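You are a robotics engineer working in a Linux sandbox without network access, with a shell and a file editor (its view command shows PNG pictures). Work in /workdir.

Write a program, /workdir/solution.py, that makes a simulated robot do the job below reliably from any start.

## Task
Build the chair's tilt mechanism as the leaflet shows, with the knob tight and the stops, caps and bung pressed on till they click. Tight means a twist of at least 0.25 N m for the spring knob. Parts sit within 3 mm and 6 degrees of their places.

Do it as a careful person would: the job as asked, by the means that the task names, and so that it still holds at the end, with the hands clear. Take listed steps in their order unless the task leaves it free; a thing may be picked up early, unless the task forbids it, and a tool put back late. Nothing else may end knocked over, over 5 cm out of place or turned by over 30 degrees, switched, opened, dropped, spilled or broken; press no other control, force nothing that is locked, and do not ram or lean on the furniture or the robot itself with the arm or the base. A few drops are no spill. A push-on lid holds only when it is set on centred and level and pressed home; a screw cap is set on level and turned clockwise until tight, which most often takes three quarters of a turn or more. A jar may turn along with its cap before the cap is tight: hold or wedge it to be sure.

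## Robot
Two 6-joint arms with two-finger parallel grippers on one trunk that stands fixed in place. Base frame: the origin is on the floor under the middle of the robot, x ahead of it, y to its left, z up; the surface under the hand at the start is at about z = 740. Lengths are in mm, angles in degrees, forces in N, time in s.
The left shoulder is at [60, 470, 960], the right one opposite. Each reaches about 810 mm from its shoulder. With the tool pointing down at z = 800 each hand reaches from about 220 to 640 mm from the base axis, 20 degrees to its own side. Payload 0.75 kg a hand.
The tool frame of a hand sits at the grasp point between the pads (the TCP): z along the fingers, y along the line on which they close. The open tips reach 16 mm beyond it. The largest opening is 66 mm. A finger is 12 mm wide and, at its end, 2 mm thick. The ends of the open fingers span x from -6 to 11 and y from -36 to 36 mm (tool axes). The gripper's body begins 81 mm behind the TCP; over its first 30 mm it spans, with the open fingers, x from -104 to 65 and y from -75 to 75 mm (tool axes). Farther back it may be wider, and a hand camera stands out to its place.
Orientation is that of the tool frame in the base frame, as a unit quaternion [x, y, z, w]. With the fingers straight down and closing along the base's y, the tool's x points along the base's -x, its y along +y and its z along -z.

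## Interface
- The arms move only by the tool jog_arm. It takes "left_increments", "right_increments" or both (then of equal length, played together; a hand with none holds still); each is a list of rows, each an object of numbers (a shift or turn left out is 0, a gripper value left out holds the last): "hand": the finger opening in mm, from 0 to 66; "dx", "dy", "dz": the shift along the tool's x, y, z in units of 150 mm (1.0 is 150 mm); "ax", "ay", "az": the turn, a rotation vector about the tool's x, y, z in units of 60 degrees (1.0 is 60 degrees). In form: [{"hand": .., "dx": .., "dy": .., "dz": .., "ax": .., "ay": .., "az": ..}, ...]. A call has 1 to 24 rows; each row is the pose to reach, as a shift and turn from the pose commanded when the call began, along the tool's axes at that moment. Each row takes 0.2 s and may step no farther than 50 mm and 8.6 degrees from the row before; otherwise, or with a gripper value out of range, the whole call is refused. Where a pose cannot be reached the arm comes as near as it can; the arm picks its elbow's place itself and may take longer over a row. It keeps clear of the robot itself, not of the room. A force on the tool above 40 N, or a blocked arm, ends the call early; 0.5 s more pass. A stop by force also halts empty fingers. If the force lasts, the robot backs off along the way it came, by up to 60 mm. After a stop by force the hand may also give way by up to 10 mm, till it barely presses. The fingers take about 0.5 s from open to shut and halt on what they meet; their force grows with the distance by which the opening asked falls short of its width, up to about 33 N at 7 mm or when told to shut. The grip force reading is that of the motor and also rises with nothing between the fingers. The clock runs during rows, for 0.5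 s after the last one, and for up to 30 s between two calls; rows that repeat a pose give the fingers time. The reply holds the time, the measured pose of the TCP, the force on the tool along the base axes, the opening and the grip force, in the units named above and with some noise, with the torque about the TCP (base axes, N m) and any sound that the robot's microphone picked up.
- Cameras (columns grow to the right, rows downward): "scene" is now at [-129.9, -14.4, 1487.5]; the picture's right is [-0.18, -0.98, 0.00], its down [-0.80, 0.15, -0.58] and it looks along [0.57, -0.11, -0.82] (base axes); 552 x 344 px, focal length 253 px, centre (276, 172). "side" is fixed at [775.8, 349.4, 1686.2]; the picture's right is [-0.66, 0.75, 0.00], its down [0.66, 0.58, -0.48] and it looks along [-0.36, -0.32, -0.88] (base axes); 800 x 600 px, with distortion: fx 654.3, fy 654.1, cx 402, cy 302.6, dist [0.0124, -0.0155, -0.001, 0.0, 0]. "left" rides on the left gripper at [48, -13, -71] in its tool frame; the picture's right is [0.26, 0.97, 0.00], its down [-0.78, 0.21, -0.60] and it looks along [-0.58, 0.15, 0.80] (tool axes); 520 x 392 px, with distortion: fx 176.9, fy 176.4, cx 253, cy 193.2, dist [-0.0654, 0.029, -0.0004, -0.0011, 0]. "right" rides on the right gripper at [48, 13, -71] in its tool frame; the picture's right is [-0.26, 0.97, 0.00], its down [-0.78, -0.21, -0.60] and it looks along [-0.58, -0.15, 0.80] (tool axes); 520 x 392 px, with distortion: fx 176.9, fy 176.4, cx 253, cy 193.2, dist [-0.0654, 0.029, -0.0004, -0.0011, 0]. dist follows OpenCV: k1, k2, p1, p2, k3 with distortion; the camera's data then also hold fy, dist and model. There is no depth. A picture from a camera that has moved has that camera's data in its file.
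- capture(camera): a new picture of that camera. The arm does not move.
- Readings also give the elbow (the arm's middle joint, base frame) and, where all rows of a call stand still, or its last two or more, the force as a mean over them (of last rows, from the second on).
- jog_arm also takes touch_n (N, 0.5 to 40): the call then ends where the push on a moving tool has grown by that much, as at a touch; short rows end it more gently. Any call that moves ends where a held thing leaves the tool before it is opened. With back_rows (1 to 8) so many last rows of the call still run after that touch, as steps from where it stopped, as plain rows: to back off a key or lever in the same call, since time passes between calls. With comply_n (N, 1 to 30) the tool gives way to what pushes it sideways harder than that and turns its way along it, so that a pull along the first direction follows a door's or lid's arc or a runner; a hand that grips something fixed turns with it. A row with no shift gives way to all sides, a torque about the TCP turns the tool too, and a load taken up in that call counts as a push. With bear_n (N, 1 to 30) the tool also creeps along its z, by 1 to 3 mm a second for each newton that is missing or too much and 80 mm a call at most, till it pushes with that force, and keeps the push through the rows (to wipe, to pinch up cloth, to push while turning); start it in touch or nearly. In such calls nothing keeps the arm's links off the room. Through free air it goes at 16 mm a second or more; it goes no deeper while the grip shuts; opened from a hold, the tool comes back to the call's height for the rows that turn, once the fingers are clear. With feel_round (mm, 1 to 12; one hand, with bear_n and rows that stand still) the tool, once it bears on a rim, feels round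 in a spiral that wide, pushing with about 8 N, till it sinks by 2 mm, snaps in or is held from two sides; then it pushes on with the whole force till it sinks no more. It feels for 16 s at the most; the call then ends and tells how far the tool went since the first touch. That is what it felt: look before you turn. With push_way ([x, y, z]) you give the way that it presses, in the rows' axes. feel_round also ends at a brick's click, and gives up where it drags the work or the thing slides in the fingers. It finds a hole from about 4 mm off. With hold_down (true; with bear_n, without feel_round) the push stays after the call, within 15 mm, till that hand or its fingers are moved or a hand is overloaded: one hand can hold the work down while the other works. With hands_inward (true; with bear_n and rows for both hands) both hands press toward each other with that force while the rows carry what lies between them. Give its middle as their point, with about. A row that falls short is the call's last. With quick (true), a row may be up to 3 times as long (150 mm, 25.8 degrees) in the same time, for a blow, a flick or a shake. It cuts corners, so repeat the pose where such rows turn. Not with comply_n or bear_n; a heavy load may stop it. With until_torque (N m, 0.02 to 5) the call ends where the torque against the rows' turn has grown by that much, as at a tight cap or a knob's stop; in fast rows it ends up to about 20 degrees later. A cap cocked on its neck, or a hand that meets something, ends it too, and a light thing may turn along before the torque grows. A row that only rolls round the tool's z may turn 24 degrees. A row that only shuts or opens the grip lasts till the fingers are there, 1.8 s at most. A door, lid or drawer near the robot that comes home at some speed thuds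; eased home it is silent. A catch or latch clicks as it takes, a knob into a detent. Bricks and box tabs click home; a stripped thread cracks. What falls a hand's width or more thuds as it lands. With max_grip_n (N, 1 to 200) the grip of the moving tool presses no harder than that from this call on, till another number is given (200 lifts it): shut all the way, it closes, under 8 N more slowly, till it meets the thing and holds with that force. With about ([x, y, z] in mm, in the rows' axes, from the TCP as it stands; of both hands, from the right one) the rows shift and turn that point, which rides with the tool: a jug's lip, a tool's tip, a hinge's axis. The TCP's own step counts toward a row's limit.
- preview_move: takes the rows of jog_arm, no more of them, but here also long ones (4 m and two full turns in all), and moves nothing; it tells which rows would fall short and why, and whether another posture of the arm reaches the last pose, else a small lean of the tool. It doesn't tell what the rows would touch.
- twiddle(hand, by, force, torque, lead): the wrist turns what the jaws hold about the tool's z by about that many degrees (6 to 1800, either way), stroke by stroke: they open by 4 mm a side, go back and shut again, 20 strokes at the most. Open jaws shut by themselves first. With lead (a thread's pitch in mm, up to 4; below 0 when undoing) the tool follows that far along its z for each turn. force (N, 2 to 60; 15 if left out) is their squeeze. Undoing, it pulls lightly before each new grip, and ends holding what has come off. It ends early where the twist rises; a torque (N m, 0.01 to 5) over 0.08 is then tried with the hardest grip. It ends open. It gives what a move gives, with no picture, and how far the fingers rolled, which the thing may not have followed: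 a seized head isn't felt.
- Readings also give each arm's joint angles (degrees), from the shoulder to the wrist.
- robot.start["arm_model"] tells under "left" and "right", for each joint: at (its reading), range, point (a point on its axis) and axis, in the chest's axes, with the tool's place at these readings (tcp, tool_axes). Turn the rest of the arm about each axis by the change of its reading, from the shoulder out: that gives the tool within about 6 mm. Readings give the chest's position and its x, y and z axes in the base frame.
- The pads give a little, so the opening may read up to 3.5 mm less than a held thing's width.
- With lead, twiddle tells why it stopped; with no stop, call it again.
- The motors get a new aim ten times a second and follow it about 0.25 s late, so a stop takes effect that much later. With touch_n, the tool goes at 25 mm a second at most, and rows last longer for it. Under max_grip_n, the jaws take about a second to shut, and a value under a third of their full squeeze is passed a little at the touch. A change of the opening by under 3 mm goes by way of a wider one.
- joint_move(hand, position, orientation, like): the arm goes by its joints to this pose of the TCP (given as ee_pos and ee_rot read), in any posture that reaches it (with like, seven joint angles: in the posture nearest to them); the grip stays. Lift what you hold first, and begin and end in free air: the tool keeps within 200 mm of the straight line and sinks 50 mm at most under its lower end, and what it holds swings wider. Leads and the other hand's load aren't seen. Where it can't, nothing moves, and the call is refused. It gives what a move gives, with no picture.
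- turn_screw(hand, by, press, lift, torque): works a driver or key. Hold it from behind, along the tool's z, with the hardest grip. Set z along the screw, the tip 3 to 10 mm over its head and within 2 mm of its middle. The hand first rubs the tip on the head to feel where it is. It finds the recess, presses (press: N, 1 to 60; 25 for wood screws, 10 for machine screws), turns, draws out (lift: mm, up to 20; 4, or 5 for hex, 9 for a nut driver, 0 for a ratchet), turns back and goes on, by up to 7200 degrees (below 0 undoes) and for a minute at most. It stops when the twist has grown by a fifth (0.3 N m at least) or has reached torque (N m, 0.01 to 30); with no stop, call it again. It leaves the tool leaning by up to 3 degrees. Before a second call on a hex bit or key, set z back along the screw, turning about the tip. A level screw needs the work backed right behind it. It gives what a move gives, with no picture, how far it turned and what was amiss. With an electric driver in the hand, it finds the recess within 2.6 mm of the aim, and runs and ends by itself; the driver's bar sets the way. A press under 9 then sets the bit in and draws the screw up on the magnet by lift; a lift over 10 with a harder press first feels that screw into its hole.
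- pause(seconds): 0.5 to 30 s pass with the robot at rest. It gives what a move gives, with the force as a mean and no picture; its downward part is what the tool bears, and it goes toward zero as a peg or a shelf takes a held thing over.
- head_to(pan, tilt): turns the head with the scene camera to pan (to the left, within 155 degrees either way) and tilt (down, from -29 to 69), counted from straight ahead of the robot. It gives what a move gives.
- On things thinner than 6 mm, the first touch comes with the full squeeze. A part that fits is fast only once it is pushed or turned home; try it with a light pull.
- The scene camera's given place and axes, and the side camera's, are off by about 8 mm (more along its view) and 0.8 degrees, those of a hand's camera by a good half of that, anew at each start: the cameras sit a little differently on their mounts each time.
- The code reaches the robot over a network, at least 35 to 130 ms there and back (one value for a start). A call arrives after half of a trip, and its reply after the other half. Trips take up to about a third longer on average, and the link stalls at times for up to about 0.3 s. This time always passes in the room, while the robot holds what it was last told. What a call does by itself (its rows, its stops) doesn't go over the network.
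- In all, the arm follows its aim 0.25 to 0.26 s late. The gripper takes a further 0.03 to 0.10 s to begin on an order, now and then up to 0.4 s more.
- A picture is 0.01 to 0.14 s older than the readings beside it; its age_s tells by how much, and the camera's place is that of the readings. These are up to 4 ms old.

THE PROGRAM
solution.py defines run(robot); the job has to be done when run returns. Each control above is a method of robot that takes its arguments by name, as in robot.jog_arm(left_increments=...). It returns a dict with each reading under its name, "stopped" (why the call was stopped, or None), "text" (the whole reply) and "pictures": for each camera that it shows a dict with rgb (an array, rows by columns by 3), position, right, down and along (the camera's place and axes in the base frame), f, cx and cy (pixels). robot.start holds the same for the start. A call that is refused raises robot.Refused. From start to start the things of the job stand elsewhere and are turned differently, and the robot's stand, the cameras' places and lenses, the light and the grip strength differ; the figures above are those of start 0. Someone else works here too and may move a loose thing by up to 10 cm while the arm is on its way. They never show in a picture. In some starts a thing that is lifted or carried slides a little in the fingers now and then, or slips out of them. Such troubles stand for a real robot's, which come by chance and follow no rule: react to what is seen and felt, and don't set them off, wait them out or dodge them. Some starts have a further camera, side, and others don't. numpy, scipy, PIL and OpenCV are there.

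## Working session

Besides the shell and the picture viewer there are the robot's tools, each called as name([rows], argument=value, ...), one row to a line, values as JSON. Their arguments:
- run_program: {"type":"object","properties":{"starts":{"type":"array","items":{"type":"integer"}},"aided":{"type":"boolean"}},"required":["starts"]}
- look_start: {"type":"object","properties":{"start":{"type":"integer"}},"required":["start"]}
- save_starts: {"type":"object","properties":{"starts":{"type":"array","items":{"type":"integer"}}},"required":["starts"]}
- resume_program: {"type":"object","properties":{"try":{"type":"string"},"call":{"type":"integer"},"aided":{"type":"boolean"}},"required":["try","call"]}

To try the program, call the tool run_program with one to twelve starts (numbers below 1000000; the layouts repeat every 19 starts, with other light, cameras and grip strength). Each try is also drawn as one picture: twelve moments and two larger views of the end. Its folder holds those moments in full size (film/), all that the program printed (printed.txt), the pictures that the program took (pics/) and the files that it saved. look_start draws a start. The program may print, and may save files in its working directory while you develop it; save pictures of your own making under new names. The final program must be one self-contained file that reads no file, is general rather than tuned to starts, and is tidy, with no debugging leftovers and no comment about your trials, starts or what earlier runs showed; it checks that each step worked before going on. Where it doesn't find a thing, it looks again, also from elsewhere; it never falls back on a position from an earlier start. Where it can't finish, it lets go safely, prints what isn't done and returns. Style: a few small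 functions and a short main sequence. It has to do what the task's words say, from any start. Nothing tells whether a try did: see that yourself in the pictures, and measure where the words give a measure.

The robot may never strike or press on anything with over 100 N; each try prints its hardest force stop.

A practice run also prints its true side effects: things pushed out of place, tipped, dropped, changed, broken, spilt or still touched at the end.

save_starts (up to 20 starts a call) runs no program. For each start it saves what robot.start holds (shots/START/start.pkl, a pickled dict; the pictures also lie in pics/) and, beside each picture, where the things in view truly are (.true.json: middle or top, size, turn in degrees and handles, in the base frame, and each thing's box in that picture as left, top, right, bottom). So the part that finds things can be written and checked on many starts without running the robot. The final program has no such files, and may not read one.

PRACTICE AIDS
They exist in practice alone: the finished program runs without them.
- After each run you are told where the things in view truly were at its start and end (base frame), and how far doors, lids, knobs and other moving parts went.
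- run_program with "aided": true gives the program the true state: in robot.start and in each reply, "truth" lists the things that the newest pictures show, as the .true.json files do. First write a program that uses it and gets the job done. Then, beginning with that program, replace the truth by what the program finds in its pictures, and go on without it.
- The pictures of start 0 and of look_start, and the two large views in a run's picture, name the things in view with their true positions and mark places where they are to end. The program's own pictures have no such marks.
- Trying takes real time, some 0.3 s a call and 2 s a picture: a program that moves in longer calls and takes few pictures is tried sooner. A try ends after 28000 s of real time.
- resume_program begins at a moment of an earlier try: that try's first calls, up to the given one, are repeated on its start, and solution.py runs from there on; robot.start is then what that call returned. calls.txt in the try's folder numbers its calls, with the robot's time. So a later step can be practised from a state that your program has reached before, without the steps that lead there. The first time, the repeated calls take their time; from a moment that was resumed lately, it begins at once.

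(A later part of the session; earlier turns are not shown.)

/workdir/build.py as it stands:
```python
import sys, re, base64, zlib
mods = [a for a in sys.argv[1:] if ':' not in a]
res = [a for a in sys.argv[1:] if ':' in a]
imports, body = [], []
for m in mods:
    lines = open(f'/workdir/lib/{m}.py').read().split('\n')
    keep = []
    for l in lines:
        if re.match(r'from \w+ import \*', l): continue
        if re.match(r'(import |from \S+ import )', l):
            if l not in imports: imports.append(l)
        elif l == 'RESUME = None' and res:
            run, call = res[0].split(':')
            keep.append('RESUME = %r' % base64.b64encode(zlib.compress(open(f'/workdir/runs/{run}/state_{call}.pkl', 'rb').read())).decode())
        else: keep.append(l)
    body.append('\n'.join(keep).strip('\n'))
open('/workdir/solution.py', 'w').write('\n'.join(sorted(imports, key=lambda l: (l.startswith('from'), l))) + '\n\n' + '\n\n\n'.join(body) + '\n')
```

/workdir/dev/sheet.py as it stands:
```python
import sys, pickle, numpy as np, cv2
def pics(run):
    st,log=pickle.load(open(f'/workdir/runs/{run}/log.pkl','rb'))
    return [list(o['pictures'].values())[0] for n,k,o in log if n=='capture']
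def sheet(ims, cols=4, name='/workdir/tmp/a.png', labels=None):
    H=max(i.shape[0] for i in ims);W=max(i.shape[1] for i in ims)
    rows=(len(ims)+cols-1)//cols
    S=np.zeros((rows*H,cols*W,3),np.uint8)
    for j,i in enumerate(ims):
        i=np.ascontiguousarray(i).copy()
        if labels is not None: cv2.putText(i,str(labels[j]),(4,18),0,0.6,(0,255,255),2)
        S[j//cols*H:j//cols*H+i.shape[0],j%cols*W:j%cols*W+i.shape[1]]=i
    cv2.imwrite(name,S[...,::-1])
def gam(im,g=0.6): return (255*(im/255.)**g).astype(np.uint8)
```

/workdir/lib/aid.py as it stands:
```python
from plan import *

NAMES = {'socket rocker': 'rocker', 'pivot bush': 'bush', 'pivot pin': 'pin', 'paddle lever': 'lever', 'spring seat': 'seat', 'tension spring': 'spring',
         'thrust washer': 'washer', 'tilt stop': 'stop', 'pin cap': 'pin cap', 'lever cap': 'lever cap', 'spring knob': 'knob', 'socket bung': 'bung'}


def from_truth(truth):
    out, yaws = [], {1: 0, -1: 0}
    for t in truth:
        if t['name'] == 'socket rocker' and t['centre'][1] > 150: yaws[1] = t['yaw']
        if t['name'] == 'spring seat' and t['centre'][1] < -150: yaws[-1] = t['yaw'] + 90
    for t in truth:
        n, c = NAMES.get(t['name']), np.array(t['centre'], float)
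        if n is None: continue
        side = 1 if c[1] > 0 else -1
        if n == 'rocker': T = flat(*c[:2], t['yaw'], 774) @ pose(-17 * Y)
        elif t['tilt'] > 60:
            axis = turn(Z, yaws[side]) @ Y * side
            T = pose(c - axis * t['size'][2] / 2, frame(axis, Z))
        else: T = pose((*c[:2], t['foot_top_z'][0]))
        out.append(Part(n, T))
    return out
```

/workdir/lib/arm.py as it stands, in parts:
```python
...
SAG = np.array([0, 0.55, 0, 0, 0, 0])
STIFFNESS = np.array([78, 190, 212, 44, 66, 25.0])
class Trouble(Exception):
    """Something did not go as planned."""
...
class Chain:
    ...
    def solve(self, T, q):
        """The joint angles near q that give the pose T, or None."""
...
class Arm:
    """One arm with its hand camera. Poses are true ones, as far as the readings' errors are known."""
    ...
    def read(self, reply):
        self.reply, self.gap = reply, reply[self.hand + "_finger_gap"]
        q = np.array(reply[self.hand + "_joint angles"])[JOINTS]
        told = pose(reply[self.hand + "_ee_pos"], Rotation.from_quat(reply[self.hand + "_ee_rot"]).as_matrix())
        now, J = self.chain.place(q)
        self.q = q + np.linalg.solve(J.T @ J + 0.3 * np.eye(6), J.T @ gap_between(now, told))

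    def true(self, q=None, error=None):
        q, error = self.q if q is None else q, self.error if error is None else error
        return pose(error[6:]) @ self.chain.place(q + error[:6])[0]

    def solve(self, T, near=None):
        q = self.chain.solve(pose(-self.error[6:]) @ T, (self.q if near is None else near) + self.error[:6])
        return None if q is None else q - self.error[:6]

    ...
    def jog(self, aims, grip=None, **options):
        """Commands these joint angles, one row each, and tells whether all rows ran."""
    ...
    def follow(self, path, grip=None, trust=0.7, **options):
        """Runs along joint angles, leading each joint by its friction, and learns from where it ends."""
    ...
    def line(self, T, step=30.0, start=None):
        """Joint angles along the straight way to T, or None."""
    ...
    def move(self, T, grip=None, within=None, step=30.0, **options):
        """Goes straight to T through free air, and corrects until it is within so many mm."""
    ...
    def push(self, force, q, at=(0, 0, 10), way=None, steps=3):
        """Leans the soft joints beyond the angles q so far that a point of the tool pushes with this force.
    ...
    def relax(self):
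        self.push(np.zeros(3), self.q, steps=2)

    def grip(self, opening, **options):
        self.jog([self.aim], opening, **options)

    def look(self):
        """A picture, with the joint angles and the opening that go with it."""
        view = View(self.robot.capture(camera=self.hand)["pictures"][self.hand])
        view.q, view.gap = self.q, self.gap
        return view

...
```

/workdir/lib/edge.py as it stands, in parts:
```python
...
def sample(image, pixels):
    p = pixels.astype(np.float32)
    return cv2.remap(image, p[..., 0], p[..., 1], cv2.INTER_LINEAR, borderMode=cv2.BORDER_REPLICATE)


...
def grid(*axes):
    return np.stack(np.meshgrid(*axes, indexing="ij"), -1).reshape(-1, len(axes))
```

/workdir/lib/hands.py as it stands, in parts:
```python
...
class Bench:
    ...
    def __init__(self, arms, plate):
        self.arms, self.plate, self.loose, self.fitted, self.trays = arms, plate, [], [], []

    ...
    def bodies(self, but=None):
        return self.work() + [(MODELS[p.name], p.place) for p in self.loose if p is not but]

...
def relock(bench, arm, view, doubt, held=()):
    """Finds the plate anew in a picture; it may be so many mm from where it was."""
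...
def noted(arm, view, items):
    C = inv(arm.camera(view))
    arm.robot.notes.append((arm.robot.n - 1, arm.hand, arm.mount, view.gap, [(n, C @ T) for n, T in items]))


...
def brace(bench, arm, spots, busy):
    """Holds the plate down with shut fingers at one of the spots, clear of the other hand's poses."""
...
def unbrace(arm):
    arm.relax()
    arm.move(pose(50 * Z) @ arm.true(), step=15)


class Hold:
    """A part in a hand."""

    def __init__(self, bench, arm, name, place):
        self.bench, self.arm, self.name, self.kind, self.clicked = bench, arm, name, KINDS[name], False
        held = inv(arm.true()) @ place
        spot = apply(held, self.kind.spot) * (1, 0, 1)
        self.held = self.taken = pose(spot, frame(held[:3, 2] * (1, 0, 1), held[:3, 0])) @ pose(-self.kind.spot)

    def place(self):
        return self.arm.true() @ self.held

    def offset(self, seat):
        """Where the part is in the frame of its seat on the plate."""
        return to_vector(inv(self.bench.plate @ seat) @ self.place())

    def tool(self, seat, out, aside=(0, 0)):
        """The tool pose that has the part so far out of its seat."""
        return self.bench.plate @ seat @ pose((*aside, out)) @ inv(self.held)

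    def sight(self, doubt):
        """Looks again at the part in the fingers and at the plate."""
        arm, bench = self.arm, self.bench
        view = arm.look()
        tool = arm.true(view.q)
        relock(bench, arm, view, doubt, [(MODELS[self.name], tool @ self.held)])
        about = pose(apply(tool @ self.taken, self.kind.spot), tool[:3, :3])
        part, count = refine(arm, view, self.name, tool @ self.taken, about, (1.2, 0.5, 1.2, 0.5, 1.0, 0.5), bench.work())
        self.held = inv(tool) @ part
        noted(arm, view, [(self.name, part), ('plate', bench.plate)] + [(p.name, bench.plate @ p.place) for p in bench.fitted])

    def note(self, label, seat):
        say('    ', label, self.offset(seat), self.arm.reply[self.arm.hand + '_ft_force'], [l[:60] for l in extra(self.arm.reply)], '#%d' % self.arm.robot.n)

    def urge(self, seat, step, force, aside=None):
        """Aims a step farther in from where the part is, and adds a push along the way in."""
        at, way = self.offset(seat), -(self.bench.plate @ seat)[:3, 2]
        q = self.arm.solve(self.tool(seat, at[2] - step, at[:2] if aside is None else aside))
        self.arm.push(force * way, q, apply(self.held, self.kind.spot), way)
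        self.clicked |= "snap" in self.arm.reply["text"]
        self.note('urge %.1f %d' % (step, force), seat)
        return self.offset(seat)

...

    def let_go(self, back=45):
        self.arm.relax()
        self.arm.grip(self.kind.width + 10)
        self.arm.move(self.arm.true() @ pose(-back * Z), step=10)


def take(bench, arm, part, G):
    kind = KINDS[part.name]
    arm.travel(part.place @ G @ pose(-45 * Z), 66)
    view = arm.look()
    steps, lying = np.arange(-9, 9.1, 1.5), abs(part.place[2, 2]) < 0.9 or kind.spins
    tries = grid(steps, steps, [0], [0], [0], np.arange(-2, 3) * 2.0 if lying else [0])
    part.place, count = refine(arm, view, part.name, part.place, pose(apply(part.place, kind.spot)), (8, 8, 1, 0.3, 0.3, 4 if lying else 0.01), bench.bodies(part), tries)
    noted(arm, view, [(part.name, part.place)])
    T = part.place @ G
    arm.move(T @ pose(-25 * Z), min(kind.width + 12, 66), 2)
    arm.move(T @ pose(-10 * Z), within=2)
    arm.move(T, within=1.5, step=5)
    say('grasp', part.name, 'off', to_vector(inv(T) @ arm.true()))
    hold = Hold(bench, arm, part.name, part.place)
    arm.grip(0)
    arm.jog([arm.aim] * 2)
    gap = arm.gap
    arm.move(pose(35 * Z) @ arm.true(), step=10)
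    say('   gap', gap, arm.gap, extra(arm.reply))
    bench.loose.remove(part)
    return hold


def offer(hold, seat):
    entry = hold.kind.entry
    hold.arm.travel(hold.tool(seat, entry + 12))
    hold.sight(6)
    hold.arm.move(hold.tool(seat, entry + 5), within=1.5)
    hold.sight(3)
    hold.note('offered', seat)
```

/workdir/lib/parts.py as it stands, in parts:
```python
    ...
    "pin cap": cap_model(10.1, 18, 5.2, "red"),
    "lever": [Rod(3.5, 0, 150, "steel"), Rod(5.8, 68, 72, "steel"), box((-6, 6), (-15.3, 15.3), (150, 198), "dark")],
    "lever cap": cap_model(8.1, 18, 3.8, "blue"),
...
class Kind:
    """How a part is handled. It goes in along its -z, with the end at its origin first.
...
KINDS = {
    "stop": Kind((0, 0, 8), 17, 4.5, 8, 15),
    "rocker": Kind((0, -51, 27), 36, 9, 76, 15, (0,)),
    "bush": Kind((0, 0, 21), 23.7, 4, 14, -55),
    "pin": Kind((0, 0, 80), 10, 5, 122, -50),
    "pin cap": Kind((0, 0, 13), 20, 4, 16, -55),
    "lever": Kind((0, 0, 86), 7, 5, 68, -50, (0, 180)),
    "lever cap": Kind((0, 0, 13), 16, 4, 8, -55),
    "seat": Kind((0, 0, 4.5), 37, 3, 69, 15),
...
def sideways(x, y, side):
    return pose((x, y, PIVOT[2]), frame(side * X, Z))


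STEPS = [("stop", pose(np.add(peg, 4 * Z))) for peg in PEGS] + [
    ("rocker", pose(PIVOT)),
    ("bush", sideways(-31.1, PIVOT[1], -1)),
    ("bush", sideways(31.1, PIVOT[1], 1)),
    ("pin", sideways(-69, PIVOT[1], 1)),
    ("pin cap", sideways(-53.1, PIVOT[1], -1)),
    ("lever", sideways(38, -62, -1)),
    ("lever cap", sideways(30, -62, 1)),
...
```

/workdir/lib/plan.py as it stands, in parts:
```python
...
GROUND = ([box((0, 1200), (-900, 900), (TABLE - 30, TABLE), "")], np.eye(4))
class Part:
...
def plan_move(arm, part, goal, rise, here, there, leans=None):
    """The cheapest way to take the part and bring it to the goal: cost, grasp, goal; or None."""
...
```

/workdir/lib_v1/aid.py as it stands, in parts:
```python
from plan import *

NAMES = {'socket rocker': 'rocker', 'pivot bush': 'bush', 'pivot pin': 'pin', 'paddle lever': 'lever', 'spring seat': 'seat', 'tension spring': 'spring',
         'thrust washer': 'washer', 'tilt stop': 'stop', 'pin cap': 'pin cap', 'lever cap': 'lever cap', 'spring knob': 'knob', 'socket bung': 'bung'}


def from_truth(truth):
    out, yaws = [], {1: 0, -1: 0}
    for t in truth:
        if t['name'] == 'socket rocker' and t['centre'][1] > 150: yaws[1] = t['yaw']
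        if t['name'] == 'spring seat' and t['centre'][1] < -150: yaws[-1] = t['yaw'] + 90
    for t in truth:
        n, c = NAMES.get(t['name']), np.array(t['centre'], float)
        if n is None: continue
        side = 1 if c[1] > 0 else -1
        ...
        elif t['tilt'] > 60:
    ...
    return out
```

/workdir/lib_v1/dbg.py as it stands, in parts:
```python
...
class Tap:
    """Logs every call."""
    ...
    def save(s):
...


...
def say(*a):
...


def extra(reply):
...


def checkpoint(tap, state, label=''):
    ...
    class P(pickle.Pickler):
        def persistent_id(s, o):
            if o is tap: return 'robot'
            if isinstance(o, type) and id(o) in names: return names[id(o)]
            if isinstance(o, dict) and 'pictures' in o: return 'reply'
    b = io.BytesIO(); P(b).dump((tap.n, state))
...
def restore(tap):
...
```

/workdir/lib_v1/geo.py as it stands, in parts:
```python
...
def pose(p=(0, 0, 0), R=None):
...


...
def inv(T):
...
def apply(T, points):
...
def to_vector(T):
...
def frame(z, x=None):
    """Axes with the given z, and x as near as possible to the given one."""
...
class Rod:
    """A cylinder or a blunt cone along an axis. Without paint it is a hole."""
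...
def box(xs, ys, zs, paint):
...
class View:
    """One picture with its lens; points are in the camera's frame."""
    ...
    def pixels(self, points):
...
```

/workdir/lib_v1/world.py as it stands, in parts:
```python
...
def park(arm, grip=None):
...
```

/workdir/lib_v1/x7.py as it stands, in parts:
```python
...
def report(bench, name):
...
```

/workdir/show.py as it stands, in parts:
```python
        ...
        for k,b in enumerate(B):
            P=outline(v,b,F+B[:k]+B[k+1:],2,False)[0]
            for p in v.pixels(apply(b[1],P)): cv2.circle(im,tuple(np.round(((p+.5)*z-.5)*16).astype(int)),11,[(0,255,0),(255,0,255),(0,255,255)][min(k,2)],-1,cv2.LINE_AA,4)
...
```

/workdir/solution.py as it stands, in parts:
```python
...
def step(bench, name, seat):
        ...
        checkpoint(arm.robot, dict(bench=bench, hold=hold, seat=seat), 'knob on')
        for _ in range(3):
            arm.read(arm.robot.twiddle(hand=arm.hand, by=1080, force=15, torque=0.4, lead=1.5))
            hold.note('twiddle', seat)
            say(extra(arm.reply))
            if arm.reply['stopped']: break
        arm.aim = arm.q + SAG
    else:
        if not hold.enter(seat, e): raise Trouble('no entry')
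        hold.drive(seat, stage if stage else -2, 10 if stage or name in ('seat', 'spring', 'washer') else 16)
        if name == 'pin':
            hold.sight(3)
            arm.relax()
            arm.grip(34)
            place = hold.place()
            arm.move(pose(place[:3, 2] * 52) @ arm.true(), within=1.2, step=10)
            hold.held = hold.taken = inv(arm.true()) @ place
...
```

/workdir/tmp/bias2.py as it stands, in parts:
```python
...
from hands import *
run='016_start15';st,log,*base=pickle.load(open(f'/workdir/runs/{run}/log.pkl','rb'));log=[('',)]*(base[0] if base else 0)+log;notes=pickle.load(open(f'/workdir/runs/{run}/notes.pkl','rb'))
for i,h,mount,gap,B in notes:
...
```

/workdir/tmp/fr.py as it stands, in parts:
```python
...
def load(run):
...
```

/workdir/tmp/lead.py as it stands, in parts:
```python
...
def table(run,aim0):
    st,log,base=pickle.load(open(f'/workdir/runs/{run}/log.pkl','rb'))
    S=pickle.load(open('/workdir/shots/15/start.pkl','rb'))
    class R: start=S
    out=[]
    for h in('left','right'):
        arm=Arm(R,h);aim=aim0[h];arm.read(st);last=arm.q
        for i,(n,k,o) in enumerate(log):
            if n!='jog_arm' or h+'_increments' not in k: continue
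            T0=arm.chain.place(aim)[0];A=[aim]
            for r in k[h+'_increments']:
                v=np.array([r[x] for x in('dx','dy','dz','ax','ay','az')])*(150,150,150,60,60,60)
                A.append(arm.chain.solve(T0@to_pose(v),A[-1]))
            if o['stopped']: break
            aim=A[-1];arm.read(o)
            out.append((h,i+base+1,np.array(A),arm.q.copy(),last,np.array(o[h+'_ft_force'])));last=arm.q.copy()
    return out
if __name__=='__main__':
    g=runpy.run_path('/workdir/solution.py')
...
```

```bash
cd /workdir; cat > tmp/l3.py <<'E'
import sys,pickle
sys.path.insert(0,'/workdir/lib')
from dbg import *
t=pickle.load(open('tmp/lead.pkl','rb'))
st,log,base=pickle.load(open(f'/workdir/runs/030_start15/log.pkl','rb'))
class R: start=pickle.load(open('/workdir/shots/15/start.pkl','rb'))
arm=Arm(R,sys.argv[1]);r0=None
for h,i,A,q,last,f in t:
    if h==arm.hand and int(sys.argv[2])<=i<=int(sys.argv[3]):
        o=log[i-base-1][2];T,J=arm.chain.place(q)
        w=np.r_[f/1000,o[h+'_ft_torque']];Jr=np.vstack([np.degrees(J[:3]),J[3:]])
        d=-np.degrees(Jr.T@w/STIFFNESS);r=A[-1]-q-d
        if r0 is None: r0=r
        print(i,len(A),'defl',d,'res',r-r0,'cart',J@(r-r0))
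E
python tmp/l3.py left 399 415; python tmp/l3.py left 248 262;  python tmp/l3.py right 333 344
```

```text
399 21 defl [-0.34  0.47  0.38 -0.38  0.2  -0.11] res [0. 0. 0. 0. 0. 0.] cart [0. 0. 0. 0. 0. 0.]
401 3 defl [-0.07 -0.06 -0.59  0.34 -0.94  0.12] res [ 0.2   0.51  0.06 -0.59  1.38  0.15] cart [-6.77  2.96 -6.16  1.26  1.31 -0.96]
402 3 defl [ 0.28  0.25  0.44 -0.2   0.7  -0.11] res [-0.04 -0.15 -0.39 -0.2   0.02  0.22] cart [ 2.44 -1.7   3.1  -0.29 -0.37  0.09]
403 3 defl [ 0.11 -0.44 -0.18  0.25  0.03  0.17] res [ 0.2  -0.03 -0.46 -0.71  0.41  0.39] cart [-0.08 -1.85  1.81  0.15 -0.21 -0.48]
404 3 defl [ 0.23 -0.6  -0.2   0.19  0.08 -0.04] res [ 0.01 -0.19 -0.44 -0.86  0.34  0.6 ] cart [ 1.89 -0.94  3.12  0.09 -0.36 -0.18]
406 7 defl [-0.07  0.15 -0.51  0.29 -1.    0.11] res [ 0.27  0.92 -1.51 -1.86  2.46  1.59] cart [-3.54 -0.99 -3.55  1.42  1.32 -1.01]
407 5 defl [-0.32  0.   -0.51  0.19 -0.99  0.08] res [ 0.41  0.67 -0.56 -0.8   1.6   0.35] cart [-6.39 -0.19 -4.87  1.13  1.11 -1.23]
408 5 defl [-0.41  0.02 -0.59  0.15 -1.16  0.03] res [ 0.47  0.63 -0.37 -0.63  1.65  0.52] cart [-7.83  0.24 -5.38  1.2   1.39 -1.03]
409 5 defl [-0.34 -0.04 -0.59  0.27 -1.05  0.15] res [ 0.43  0.94 -0.58 -0.68  1.8   0.24] cart [-7.54  0.68 -7.38  1.45  1.39 -1.3 ]
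410 5 defl [ 0.68 -0.13 -1.02  0.74 -1.58  0.03] res [ 0.03  0.81 -0.27 -0.81  2.06  0.15] cart [-6.21  4.72 -8.08  1.81  1.58 -1.14]
411 5 defl [ 1.67  0.23 -0.3   0.56 -0.51 -0.25] res [-0.52  0.37 -1.02 -0.96  0.61  0.89] cart [ 6.45  0.75  0.72  0.24 -0.11  0.48]
412 5 defl [ 1.8  -0.08 -0.93  0.86 -1.42 -0.34] res [-0.21  0.56 -0.63 -1.04  1.32  1.02] cart [-0.02  2.72 -3.55  1.05  0.84 -0.02]
413 5 defl [ 2.07 -0.26 -1.42  1.18 -2.2  -0.29] res [-0.1   0.63 -0.41 -0.86  2.    0.65] cart [-4.13  4.22 -5.73  1.53  1.53 -0.57]
414 5 defl [ 1.91 -0.39 -1.51  1.19 -2.29 -0.38] res [ 0.42  0.68 -0.57 -0.33  1.9   0.12] cart [-7.59 -0.09 -4.96  1.16  1.45 -1.19]
415 5 defl [ 2.84 -0.48 -1.81  1.7  -2.51 -0.32] res [-0.1   0.69 -0.54 -1.03  1.94  0.57] cart [-3.4   3.78 -5.71  1.52  1.3  -0.75]
248 19 defl [-0.33  0.36  0.17 -0.19 -0.1  -0.02] res [0. 0. 0. 0. 0. 0.] cart [0. 0. 0. 0. 0. 0.]
250 3 defl [-0.15 -0.08 -0.58  0.32 -0.86  0.04] res [ 0.39  0.42  0.21 -0.14  0.57 -0.17] cart [-6.61  0.35 -5.34  0.67  0.77 -0.9 ]
251 3 defl [ 0.43 -0.16  0.55 -0.23  1.02 -0.04] res [-0.32 -0.98 -0.14  0.3  -1.06 -0.35] cart [ 8.6  -2.2  10.48 -1.19 -1.68  0.73]
252 3 defl [ 0.66 -0.42  0.34  0.06  0.99  0.12] res [-0.59 -0.65  0.04  0.37 -0.92 -0.58] cart [ 8.52  0.85  6.5  -0.82 -1.29  0.78]
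254 7 defl [-0.22  0.04 -0.59  0.41 -0.97  0.15] res [ 0.33  0.57 -0.36 -0.71  1.31  0.22] cart [-6.22 -0.39 -4.69  0.81  0.99 -1.26]
255 5 defl [ 0.44 -0.33 -0.9   0.64 -1.08 -0.13] res [ 0.14  0.64  0.07 -0.6   0.73  0.23] cart [-4.97  2.37 -7.15  0.99  0.9  -0.7 ]
256 5 defl [ 0.61 -0.21 -0.78  0.65 -1.09 -0.03] res [ 0.34  0.38 -0.16 -0.07  0.7  -0.13] cart [-4.97 -1.21 -3.12  0.38  0.64 -0.83]
257 5 defl [ 1.32 -0.43 -1.05  0.95 -1.2  -0.14] res [-0.02  0.57 -0.1  -0.01  0.7  -0.18] cart [-2.98  1.41 -5.12  0.53  0.81 -0.48]
258 5 defl [ 1.13 -0.72 -1.21  1.06 -1.27 -0.09] res [ 0.25  0.78  0.03 -0.22  0.99 -0.26] cart [-6.92  1.52 -8.07  0.96  1.14 -1.09]
259 5 defl [ 1.38 -0.8  -1.26  1.16 -1.25 -0.06] res [ 0.14  0.91 -0.14  0.01  1.08 -0.8 ] cart [-6.03  1.38 -8.31  0.88  1.04 -1.34]
260 5 defl [ 0.32 -0.21 -0.73  0.55 -0.95  0.01] res [ 0.21  0.59 -0.36 -1.12  1.22  0.63] cart [-4.87  0.95 -5.28  1.03  0.9  -1.  ]
261 5 defl [ 0.35 -0.13 -1.04  0.77 -1.51  0.02] res [ 0.31  0.57 -0.14 -0.98  1.67  0.46] cart [-8.05  1.72 -6.49  1.29  1.37 -1.35]
262 5 defl [ 0.47 -0.15 -1.09  0.8  -1.58 -0.03] res [ 0.13  0.67 -0.16 -0.87  1.75  0.5 ] cart [-7.11  2.78 -7.27  1.32  1.57 -1.1 ]
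334 3 defl [-0.12 -0.6  -0.34  0.62  0.21  0.17] res [0. 0. 0. 0. 0. 0.] cart [0. 0. 0. 0. 0. 0.]
335 3 defl [ 0.87 -0.37  0.36 -0.12  1.13  0.09] res [-0.97  0.11 -0.13  0.63 -0.56  0.06] cart [ 7.65 -5.09 -0.32  0.05 -0.24 -1.82]
336 3 defl [-0.06  0.19  0.01 -0.11 -0.13 -0.11] res [-0.06  0.81 -0.12  0.43  0.89  0.25] cart [-3.62  0.68 -3.96  0.34  1.51 -0.17]
338 7 defl [ 0.01 -0.16 -0.41  0.7  -0.38  0.23] res [ 0.05  0.92 -0.64 -0.35  1.02  0.36] cart [-2.41  1.61 -3.67  0.16  1.12  0.56]
339 5 defl [-0.1  -0.04 -0.37  0.37 -0.5  -0.16] res [ 0.25  1.15 -0.47 -0.2   1.25  0.1 ] cart [-5.73  2.44 -5.5   0.2   1.52  0.96]
340 5 defl [ 0.19 -0.11 -0.49  0.75 -0.27  0.03] res [ 0.47  1.17 -0.45 -0.54  1.04  0.43] cart [-6.77  2.81 -6.35 -0.12  1.51  1.11]
341 5 defl [ 0.09 -0.25 -0.37  0.37 -0.23 -0.16] res [ 0.52  1.11 -0.55 -0.09  0.78  0.32] cart [-5.04  3.84 -5.48  0.04  1.24  0.74]
342 5 defl [ 0.54 -0.17 -0.53  0.74 -0.23 -0.14] res [ 0.05  1.43 -0.62 -0.23  0.95  0.34] cart [-3.75  0.84 -7.61 -0.09  1.55  0.45]
343 5 defl [ 0.26  0.01 -0.32  0.58 -0.28  0.15] res [ 0.33  1.11 -0.76 -0.1   0.97  0.33] cart [-3.42  3.62 -4.59  0.18  1.19  0.65]
344 5 defl [ 0.52 -0.15 -0.44  0.71 -0.17  0.04] res [ 0.01  1.29 -0.64 -0.21  0.88  0.17] cart [-2.83  0.73 -6.77 -0.07  1.26  0.51]
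```

```bash
cd /workdir; cat > lib/x12.py <<'E'
from x7 import *


def run(robot):
    robot = Tap(robot)
    try:
        bench = restore(robot)['bench']
        arm = bench.arms[1]
        arm.move(pose(70 * Z) @ arm.true())
        d = np.array([1, 1, -1, -1, 1, 1.0])
        arm.jog([arm.aim + d * k for k in (1, 2, 3, 3)])
        a0, q0 = arm.aim, arm.q
        for k in range(14):
            arm.jog([arm.aim + d * 0.1])
            say('small', (arm.aim - a0)[0], d * (arm.q - q0 - arm.aim + a0))
        for k in range(8):
            arm.jog([arm.aim + d * 0.15 * n for n in (1, 2, 3, 4, 4)])
            say('rows', (arm.aim - a0)[0], d * (arm.q - q0 - arm.aim + a0))
            if k % 2:
                arm.read(robot.pause(seconds=1))
            else:
                arm.jog([arm.aim] * 2)
            say('  wait', k % 2, d * (arm.q - q0 - arm.aim + a0))
        for k in range(8):
            arm.jog([arm.aim - d * 0.15 * n for n in (1, 2, 3, 4, 4)])
            say('back', (arm.aim - a0)[0], d * (arm.q - q0 - arm.aim + a0))
    finally:
        robot.save()
E
python build.py geo edge parts arm world plan dbg aid hands x7 x12 030_start15:378
```

```text
(no output)
```

resume_program(try="030_start15", call=145, aided=true)

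```text
start 15: the program ran to its end; ended at 261 s after 40 calls; force stops 0; side effects: tilt stop2 is still touched; picture: runs/031_start15/film.png
truly, at the start (base frame, mm): cheek plate middle [410.0, -15.0, 786.0], turned -90.0 degrees; socket rocker middle [549.0, 329.0, 785.0], turned -1.0 degrees; pivot bush middle [379.0, 311.0, 776.0], turned 89.0 degrees; pivot bush middle [345.0, -263.0, 776.0], turned 90.0 degrees; pivot pin middle [270.0, -333.0, 776.0], turned -25.0 degrees; paddle lever middle [304.0, 334.0, 776.0], turned -53.0 degrees; spring seat middle [420.0, -260.0, 766.0], turned -90.0 degrees; tension spring middle [585.0, -368.0, 762.0], turned 125.0 degrees; thrust washer middle [420.0, -402.0, 764.0], turned -90.0 degrees; tilt stop middle [341.0, 334.0, 758.0], turned -4.0 degrees; tilt stop middle [429.0, 98.0, 746.0], turned 40.0 degrees; tilt stop middle [361.0, 174.0, 746.0], turned -120.0 degrees; pin cap middle [381.0, 394.0, 776.0], turned 7.0 degrees; lever cap middle [345.0, -349.0, 776.0], turned 63.0 degrees; spring knob middle [312.0, -188.0, 756.0], turned -89.0 degrees; socket bung middle [497.0, -452.0, 752.0], turned 45.0 degrees
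truly, at the end (base frame, mm): cheek plate middle [388.0, -42.0, 786.0], turned -83.0 degrees; socket rocker middle [549.0, 329.0, 785.0], turned -1.0 degrees; pivot bush middle [379.0, 311.0, 776.0], turned 89.0 degrees; pivot bush middle [345.0, -263.0, 776.0], turned 90.0 degrees; pivot pin middle [270.0, -333.0, 776.0], turned -25.0 degrees; paddle lever middle [304.0, 334.0, 776.0], turned -53.0 degrees; spring seat middle [420.0, -260.0, 766.0], turned -90.0 degrees; tension spring middle [585.0, -368.0, 762.0], turned 125.0 degrees; thrust washer middle [420.0, -402.0, 764.0], turned -90.0 degrees; tilt stop middle [341.0, 334.0, 758.0], turned -4.0 degrees; tilt stop middle [314.0, -33.0, 750.0], turned 22.0 degrees; tilt stop middle [319.0, -70.0, 750.0], turned 142.0 degrees; pin cap middle [381.0, 394.0, 776.0], turned 7.0 degrees; lever cap middle [345.0, -349.0, 776.0], turned 63.0 degrees; spring knob middle [312.0, -188.0, 756.0], turned -89.0 degrees; socket bung middle [497.0, -452.0, 752.0], turned 45.0 degrees
```

```bash
cd /workdir; head -5 runs/030_start15/calls.txt | cut -c1-200; tail -2 runs/030_start15/calls.txt | cut -c1-200; cat runs/031_start15/out.txt | cut -c1-150; tail -5 runs/031_start15/printed.txt
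```

```text
1 3.6 s jog_arm
2 6.1 s jog_arm
3 10.7 s jog_arm
4 12.3 s jog_arm
5 12.3 s capture
502 704.0 s jog_arm
503 707.5 s jog_arm
small 0.10000000000000142 [-0.01 -0.08  0.01 -0.1  -0.   -0.01]
small 0.20000000000000284 [ 0.11 -0.22 -0.01  0.02  0.16  0.16]
small 0.30000000000000426 [ 0.01 -0.31 -0.09 -0.07  0.07  0.05]
small 0.4000000000000057 [ 0.04 -0.2  -0.14  0.11  0.01  0.1 ]
small 0.5000000000000071 [-0.06 -0.21 -0.22 -0.04 -0.1  -0.13]
small 0.6000000000000085 [ 0.05 -0.11 -0.19  0.11 -0.02  0.16]
small 0.70000000000001 [ 0.   -0.2  -0.26  0.01 -0.11  0.12]
small 0.8000000000000114 [-0.11 -0.02 -0.32 -0.03  0.21  0.02]
small 0.9000000000000128 [-0.2  -0.09 -0.39 -0.14  0.12 -0.08]
small 1.0000000000000142 [-0.09 -0.14 -0.44 -0.23  0.02 -0.21]
small 1.1000000000000156 [ 0.06 -0.2  -0.56 -0.26 -0.17 -0.2 ]
small 1.200000000000017 [ 0.07 -0.16 -0.54 -0.17 -0.02 -0.01]
small 1.3000000000000185 [-0.01 -0.22 -0.6  -0.27 -0.12 -0.09]
small 1.40000000000002 [ 0.1  -0.17 -0.68 -0.14 -0.21 -0.19]
rows 2.0000000000000213 [ 0.19  0.05 -0.73 -0.11 -0.22  0.05]
  wait 0 [ 0.23  0.11 -0.65 -0.05 -0.14 -0.03]
rows 2.6000000000000227 [ 0.3  -0.02 -1.12 -0.25 -0.33  0.  ]
  wait 1 [ 0.3  -0.03 -1.07 -0.27 -0.34 -0.  ]
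rows 3.200000000000024 [ 0.18 -0.01 -1.4  -0.41 -0.28 -0.16]
  wait 0 [ 0.18  0.02 -1.33 -0.41 -0.24 -0.17]
rows 3.8000000000000256 [ 0.2  -0.1  -1.62 -0.51 -0.67 -0.13]
  wait 1 [ 0.23 -0.09 -1.56 -0.5  -0.64 -0.11]
rows 4.400000000000027 [ 0.37  0.08 -1.83 -0.22 -0.71 -0.16]
  wait 0 [ 0.39  0.1  -1.79 -0.21 -0.69 -0.15]
rows 5.000000000000028 [ 0.24  0.13 -2.16 -0.66 -0.82 -0.14]
  wait 1 [ 0.29  0.11 -2.15 -0.6  -0.83 -0.1 ]
rows 5.60000000000003 [ 0.6  -0.07 -2.68 -0.27 -1.07  0.21]
  wait 0 [ 0.61 -0.05 -2.64 -0.28 -1.05  0.21]
rows 6.200000000000031 [ 0.53  0.05 -2.88 -0.51 -1.11  0.07]
  wait 1 [ 0.54  0.07 -2.83 -0.48 -1.09  0.1 ]
back 5.60000000000003 [ 1.12  0.68 -2.18 -0.07 -0.84  0.6 ]
back 5.000000000000028 [ 1.12  1.1  -1.65 -0.05 -0.64  0.52]
back 4.400000000000027 [ 1.02  1.16 -1.01 -0.23 -0.38  0.47]
back 3.8000000000000256 [ 1.17  0.83 -0.91  0.11 -0.61  0.42]
back 3.200000000000024 [ 1.08  0.86 -0.53  0.03 -0.45  0.58]
back 2.6000000000000227 [ 0.96  1.11  0.03  0.06 -0.06  0.22]
back 2.0000000000000213 [0.67 0.84 0.19 0.04 0.15 0.16]
back 1.40000000000002 [0.88 1.13 0.65 0.38 0.45 0.41]
```

```bash
cd /workdir; sed -i 's/F+B\[:k\]+B\[k+1:\],2,False)/F+B[:k]+B[k+1:],2,len(sys.argv)>5)/' show.py; python show.py 030_start15 404 8 60,130,340,420 c; cp tmp/a.png tmp/b.png; python show.py 030_start15 377 8 80,150,150,230 c; cp tmp/a.png tmp/c.png;  python show.py 030_start15 422 8 5,75,240,320 c; python -c "
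import cv2,numpy as np
a=[cv2.imread('/workdir/tmp/%s.png'%n) for n in 'bca'];cv2.imwrite('/workdir/tmp/a.png',np.hstack(a))"
```

```text
(no output)
```

View /workdir/tmp/a.png

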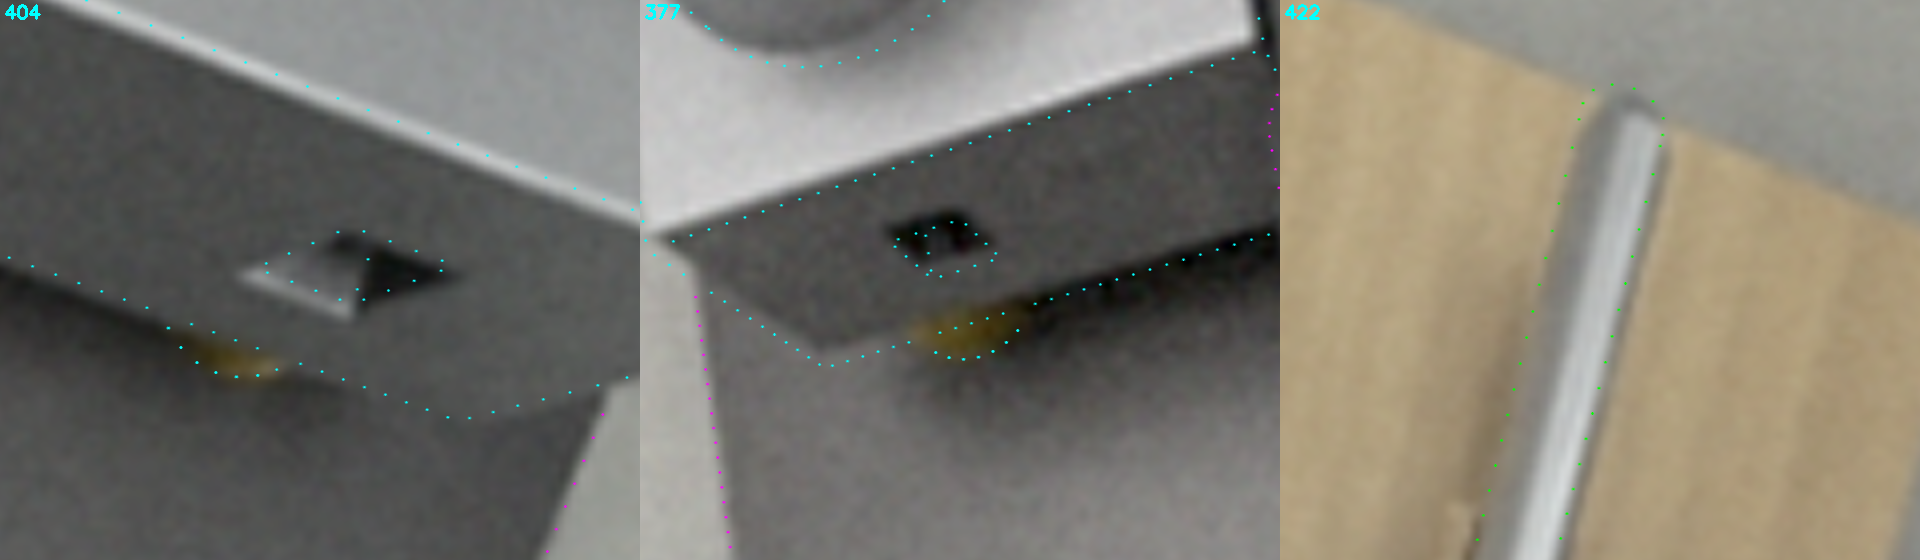

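```bash
cd /workdir; cat > tmp/rect.py <<'E'
import sys;sys.path.insert(0,'/workdir/lib')
from dbg import *
def load(run):
    st,log,base=pickle.load(open(f'/workdir/runs/{run}/log.pkl','rb'));notes={n[0]:n for n in pickle.load(open(f'/workdir/runs/{run}/notes.pkl','rb'))}
    return lambda i:(View(list(log[i-base][2]['pictures'].values())[0]),notes.get(i))
if __name__=='__main__':
    get=load(sys.argv[1]);v,n=get(int(sys.argv[2]));T=n[4][0][1];ims=[]
    for h in map(float,sys.argv[3].split(',')):
        zs,ys=np.arange(-10,210,1/7),np.arange(-20,20,1/7)
        P=np.stack([h+0*ys[:,None]+0*zs,ys[:,None]+0*zs,0*ys[:,None]+zs],-1)
        im=sample(v.rgb,v.pixels(apply(T,P))).astype(np.uint8)
        for z in range(0,201,10): cv2.putText(im,str(z),((z+10)*7,270),0,.4,(0,0,255));cv2.line(im,((z+10)*7,240),((z+10)*7,280),(0,0,255))
        ims.append(im)
    cv2.imwrite('/workdir/tmp/a.png',np.vstack(ims)[...,::-1])
E
python tmp/rect.py 030_start15 422 0,-24; cp tmp/a.png tmp/b.png; python tmp/rect.py 030_start15 321 0,-24;  python -c "
import cv2,numpy as np
a=[cv2.imread('/workdir/tmp/%s.png'%n) for n in 'ba'];cv2.imwrite('/workdir/tmp/a.png',np.vstack(a))"
```

```text
(no output)
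```

View /workdir/tmp/a.png

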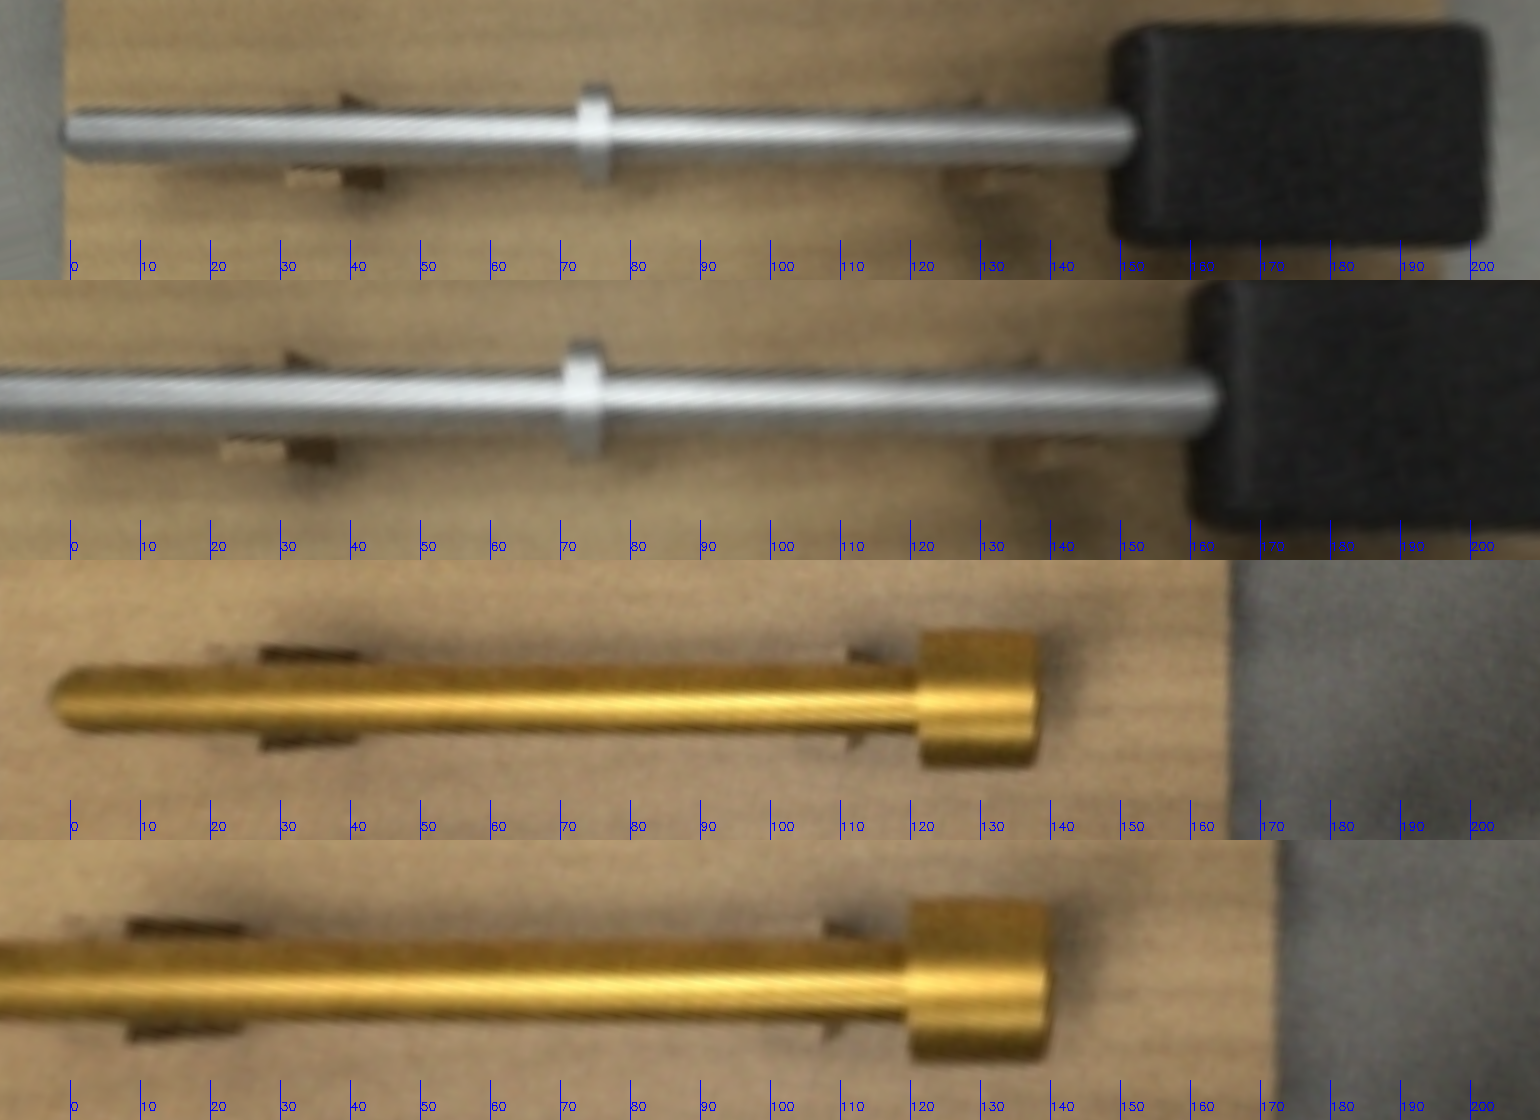

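```bash
cd /workdir; python - <<'E'
s=open('lib/hands.py').read()
a=s.index('    def urge(self'); b=s.index('    def let_go(self')
s=s[:a]+'''    def urge(self, seat, step, force, aside):
        """Aims a step farther in from where the part is, and adds a push along the way in."""
        way = -(self.bench.plate @ seat)[:3, 2]
        q = self.arm.solve(self.tool(seat, self.offset(seat)[2] - step, aside))
        self.arm.push(force * way, q, apply(self.held, self.spot), way)
        self.clicked |= "snap" in self.arm.reply["text"]
        self.note('urge %.1f %d' % (step, force), seat)
        return self.offset(seat)

    def line_up(self, seat, out, aside):
        """Comes up to a point this far out of the seat, each joint from one side, till it lands well."""
        arm = self.arm
        q = arm.solve(self.tool(seat, out, aside))
        back = arm.solve(self.tool(seat, out + 4, aside), q) - q
        back = np.sign(back) * np.maximum(np.abs(back), 0.3)
        first = [arm.solve(self.tool(seat, out + 2, self.offset(seat)[:2]))]
        for _ in range(4):
            arm.follow(first + [q + back, q + back, q + back / 2, q])
            self.note('line up', seat)
            if np.linalg.norm((self.offset(seat)[:3] - (*aside, out)) * (1, 1, 0.5)) < 1:
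                break
            first = []

    def drive(self, seat, to, limit):
        """Slides the part in to a depth, pushing harder where it sticks; tells where it ends."""
        at, force, step = self.offset(seat), 0, 2.5
        line = at[:2]
        while at[2] > to and force <= limit and not self.clicked:
            last, at = at, self.urge(seat, min(step, max(at[2] - to + 0.5, 1.5)), force, (at[:2] + line) / 2)
            line = line + 0.3 * (at[:2] - line) * (force > 0)
            if last[2] - at[2] > 0.6 * step + 0.3:
                force, step = max(force - 2, 0), min(1.5 * step, 8)
            elif last[2] - at[2] < 0.8:
                force, step = force + 2, 2
        return at

    def enter(self, seat, edge, spread=1.0, tries=12):
        """Tries the likeliest spots till the part is past the rim that lies at this depth."""
        spots, ends, drift = grid(*[np.arange(-5, 5.1, 0.25)] * 2), [], np.zeros(2)
        for _ in range(tries):
            chance = np.exp(-0.5 * ((spots / spread) ** 2).sum(1))
            for end in ends:
                sunk = end[2] < max(e[2] for e in ends) - 0.7
                chance *= 1 + (3 if sunk else -0.8) * np.exp(-np.linalg.norm(spots - end[:2], axis=1) ** 4)
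            goal = spots[np.argmax(cv2.GaussianBlur(chance.reshape(41, 41), (0, 0), 3))]
            self.line_up(seat, edge + 2.5, goal - drift)
            at = self.drive(seat, edge - 4.5, 6)
            if self.clicked or (at[2] <= edge - 4.5 and np.linalg.norm(at[:2]) < 5):
                return True
            drift += 0.3 * np.clip(at[:2] - goal, -2, 2)
            ends.append(at)
        return False

    def shift_grip(self, spot):
        """Lets the rod lie in its hole and takes it again farther back."""
        arm = self.arm
        arm.relax()
        arm.grip(34)
        place = self.place()
        arm.move(pose(place[:3, :3] @ (spot - self.spot)) @ arm.true(), within=1.2, step=10)
        self.spot = spot
        self.close(place)

    def back_up(self, seat):
        """Keeps the part home and the plate down, while the other hand presses against it."""
        way = -(self.bench.plate @ seat)[:3, 2]
        self.arm.relax()
        self.arm.push(4 * way - 7 * Z, self.arm.q, apply(self.held, self.spot), way - Z)
        self.note('backed', seat)

'''+s[b:]
a=s.index('    def __init__(self, bench, arm, name, place)'); b=s.index('    def place(self)')
s=s[:a]+'''    def __init__(self, bench, arm, name):
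        self.bench, self.arm, self.name, self.kind, self.clicked = bench, arm, name, KINDS[name], False
        self.spot = self.kind.spot

    def close(self, place):
        """Shuts the fingers on the part, which they draw to their middle."""
        held = inv(self.arm.true()) @ place
        spot = apply(held, self.spot) * (1, 0, 1)
        self.held = self.taken = pose(spot, frame(held[:3, 2] * (1, 0, 1), held[:3, 0])) @ pose(-self.spot)
        self.arm.grip(0)
        self.arm.jog([self.arm.aim] * 2)
        self.width = self.arm.gap

'''+s[b:]
s=s.replace("about = pose(apply(tool @ self.taken, self.kind.spot)","about = pose(apply(tool @ self.taken, self.spot)")
s=s.replace('''    hold = Hold(bench, arm, part.name, part.place)
    arm.grip(0)
    arm.jog([arm.aim] * 2)
    gap = arm.gap
''','''    hold = Hold(bench, arm, part.name)
    hold.close(part.place)
    gap = arm.gap
''')
s=s.replace("self.arm.grip(self.kind.width + 10)","self.arm.grip(min(self.width + 12, 66))")
s=s.replace("    hold.arm.move(hold.tool(seat, entry + 5), within=1.5)\n","    hold.line_up(seat, entry + 5, (0, 0))\n")
open('lib/hands.py','w').write(s)
s=open('lib/parts.py').read()
s=s.replace('''[Rod(3.5, 0, 150, "steel"), Rod(5.8, 68, 72, "steel"), box((-6, 6), (-15.3, 15.3), (150, 198), "dark")]''','''[Rod((2.6, 3.6), 0, 2, "steel"), Rod(3.6, 2, 152, "steel"), Rod(6.5, 73, 77, "steel"),
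              box((-6, 6), (-15.3, 15.3), (151, 198), "dark")]''')
s=s.replace('''Kind((0, 0, 86), 7, 5, 68, -50, (0, 180))''','''Kind((0, 0, 55), 7, 5, 73, -50, (0, 180))''')
s=s.replace('''Kind((0, 0, 13), 16, 4, 8, -55)''','''Kind((0, 0, 13), 16, 4, 13, -55)''')
s=s.replace('sideways(38, -62, -1)','sideways(43, -62, -1)')
open('lib/parts.py','w').write(s)
E
cat > lib/x9.py <<'E'
from x7 import *

RODS = {'pin': (54, 132), 'lever': (32, 90)}


def step(bench, name, seat):
    kind, goal = KINDS[name], bench.plate @ seat
    side = np.sign(goal[1, 2])
    part = min([p for p in bench.loose if p.name == name and (name != 'bush' or p.place[1, 3] * side > 0)], key=lambda p: abs(p.place[1, 3]))
    arm = bench.arms[int(part.place[1, 3] < -60)]
    other = bench.other(arm)
    stage, second = RODS.get(name, (0, 0))
    B = [GROUND] + bench.bodies(part)
    cost, G, goal = plan_move(arm, part, goal @ pose(stage * Z), kind.entry + 12 - stage, B, B, [0] if name == 'knob' else None)
    seat = inv(bench.plate) @ goal @ pose(-stage * Z)
    say('=====', name, arm.hand, cost, to_vector(G))
    level = abs(goal[2, 2]) < 0.5
    if level and getattr(bench, 'braced', None) is not other:
        if getattr(bench, 'braced', None) is arm: unbrace(arm)
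        if name.endswith('cap'):
            bench.backing[0].back_up(bench.backing[1])
        else:
            if abs(arm.true()[1, 3]) < 300: park(arm)
            brace(bench, other, [(-62 * other.side, y, 4) for y in ((18, 25, 40) if seat[1, 3] > -30 else (-35, -88))], [goal @ G])
            bench.braced = other
    if not level:
        if getattr(bench, 'braced', None) is not None: unbrace(bench.braced)
        bench.braced = None
        if abs(other.true()[1, 3]) < 300: park(other)
    hold = take(bench, arm, part, G)
    offer(hold, seat)
    e = kind.entry
    if name == 'knob':
        hold.line_up(seat, e + 2.5, (0, 0))
        hold.drive(seat, e - 5, 4)
        checkpoint(arm.robot, dict(bench=bench, hold=hold, seat=seat), 'knob on')
        for _ in range(3):
            arm.read(arm.robot.twiddle(hand=arm.hand, by=1080, force=15, torque=0.4, lead=1.5))
            hold.note('twiddle', seat)
            say(extra(arm.reply))
            if arm.reply['stopped']: break
        arm.aim = arm.q + SAG
    else:
        if not hold.enter(seat, e): raise Trouble('no entry')
        hold.drive(seat, stage if stage else -3, 8 if stage or name in ('bush', 'seat', 'spring', 'washer') else 18)
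        if stage:
            hold.sight(3)
            hold.shift_grip(second * Z)
            say('regrip', arm.gap)
            hold.sight(3)
            hold.drive(seat, -3, 8)
        arm.relax()
    hold.sight(3)
    hold.note('seen', seat)
    bench.fitted.append(Part(name, seat))
    if stage:
        bench.backing = hold, seat
        return
    hold.let_go()
    if name.endswith('cap'):
        bench.backing[0].let_go()
        bench.braced = None
    view = arm.look()
    relock(bench, arm, view, 3)
    noted(arm, view, [(name, bench.plate @ seat), ('plate', bench.plate)] + [(p.name, bench.plate @ p.place) for p in bench.fitted[:-1]])
    report(bench, name)


def run(robot):
    robot = Tap(robot)
    try:
        bench = restore(robot)['bench']
        for name, seat in STEPS[len(bench.fitted):UPTO]:
            step(bench, name, seat)
            checkpoint(robot, dict(bench=bench), name)
    finally:
        robot.save()

UPTO = 10
E
python build.py geo edge parts arm world plan dbg aid hands x7 x9 030_start15:320
```

```text
(no output)
```

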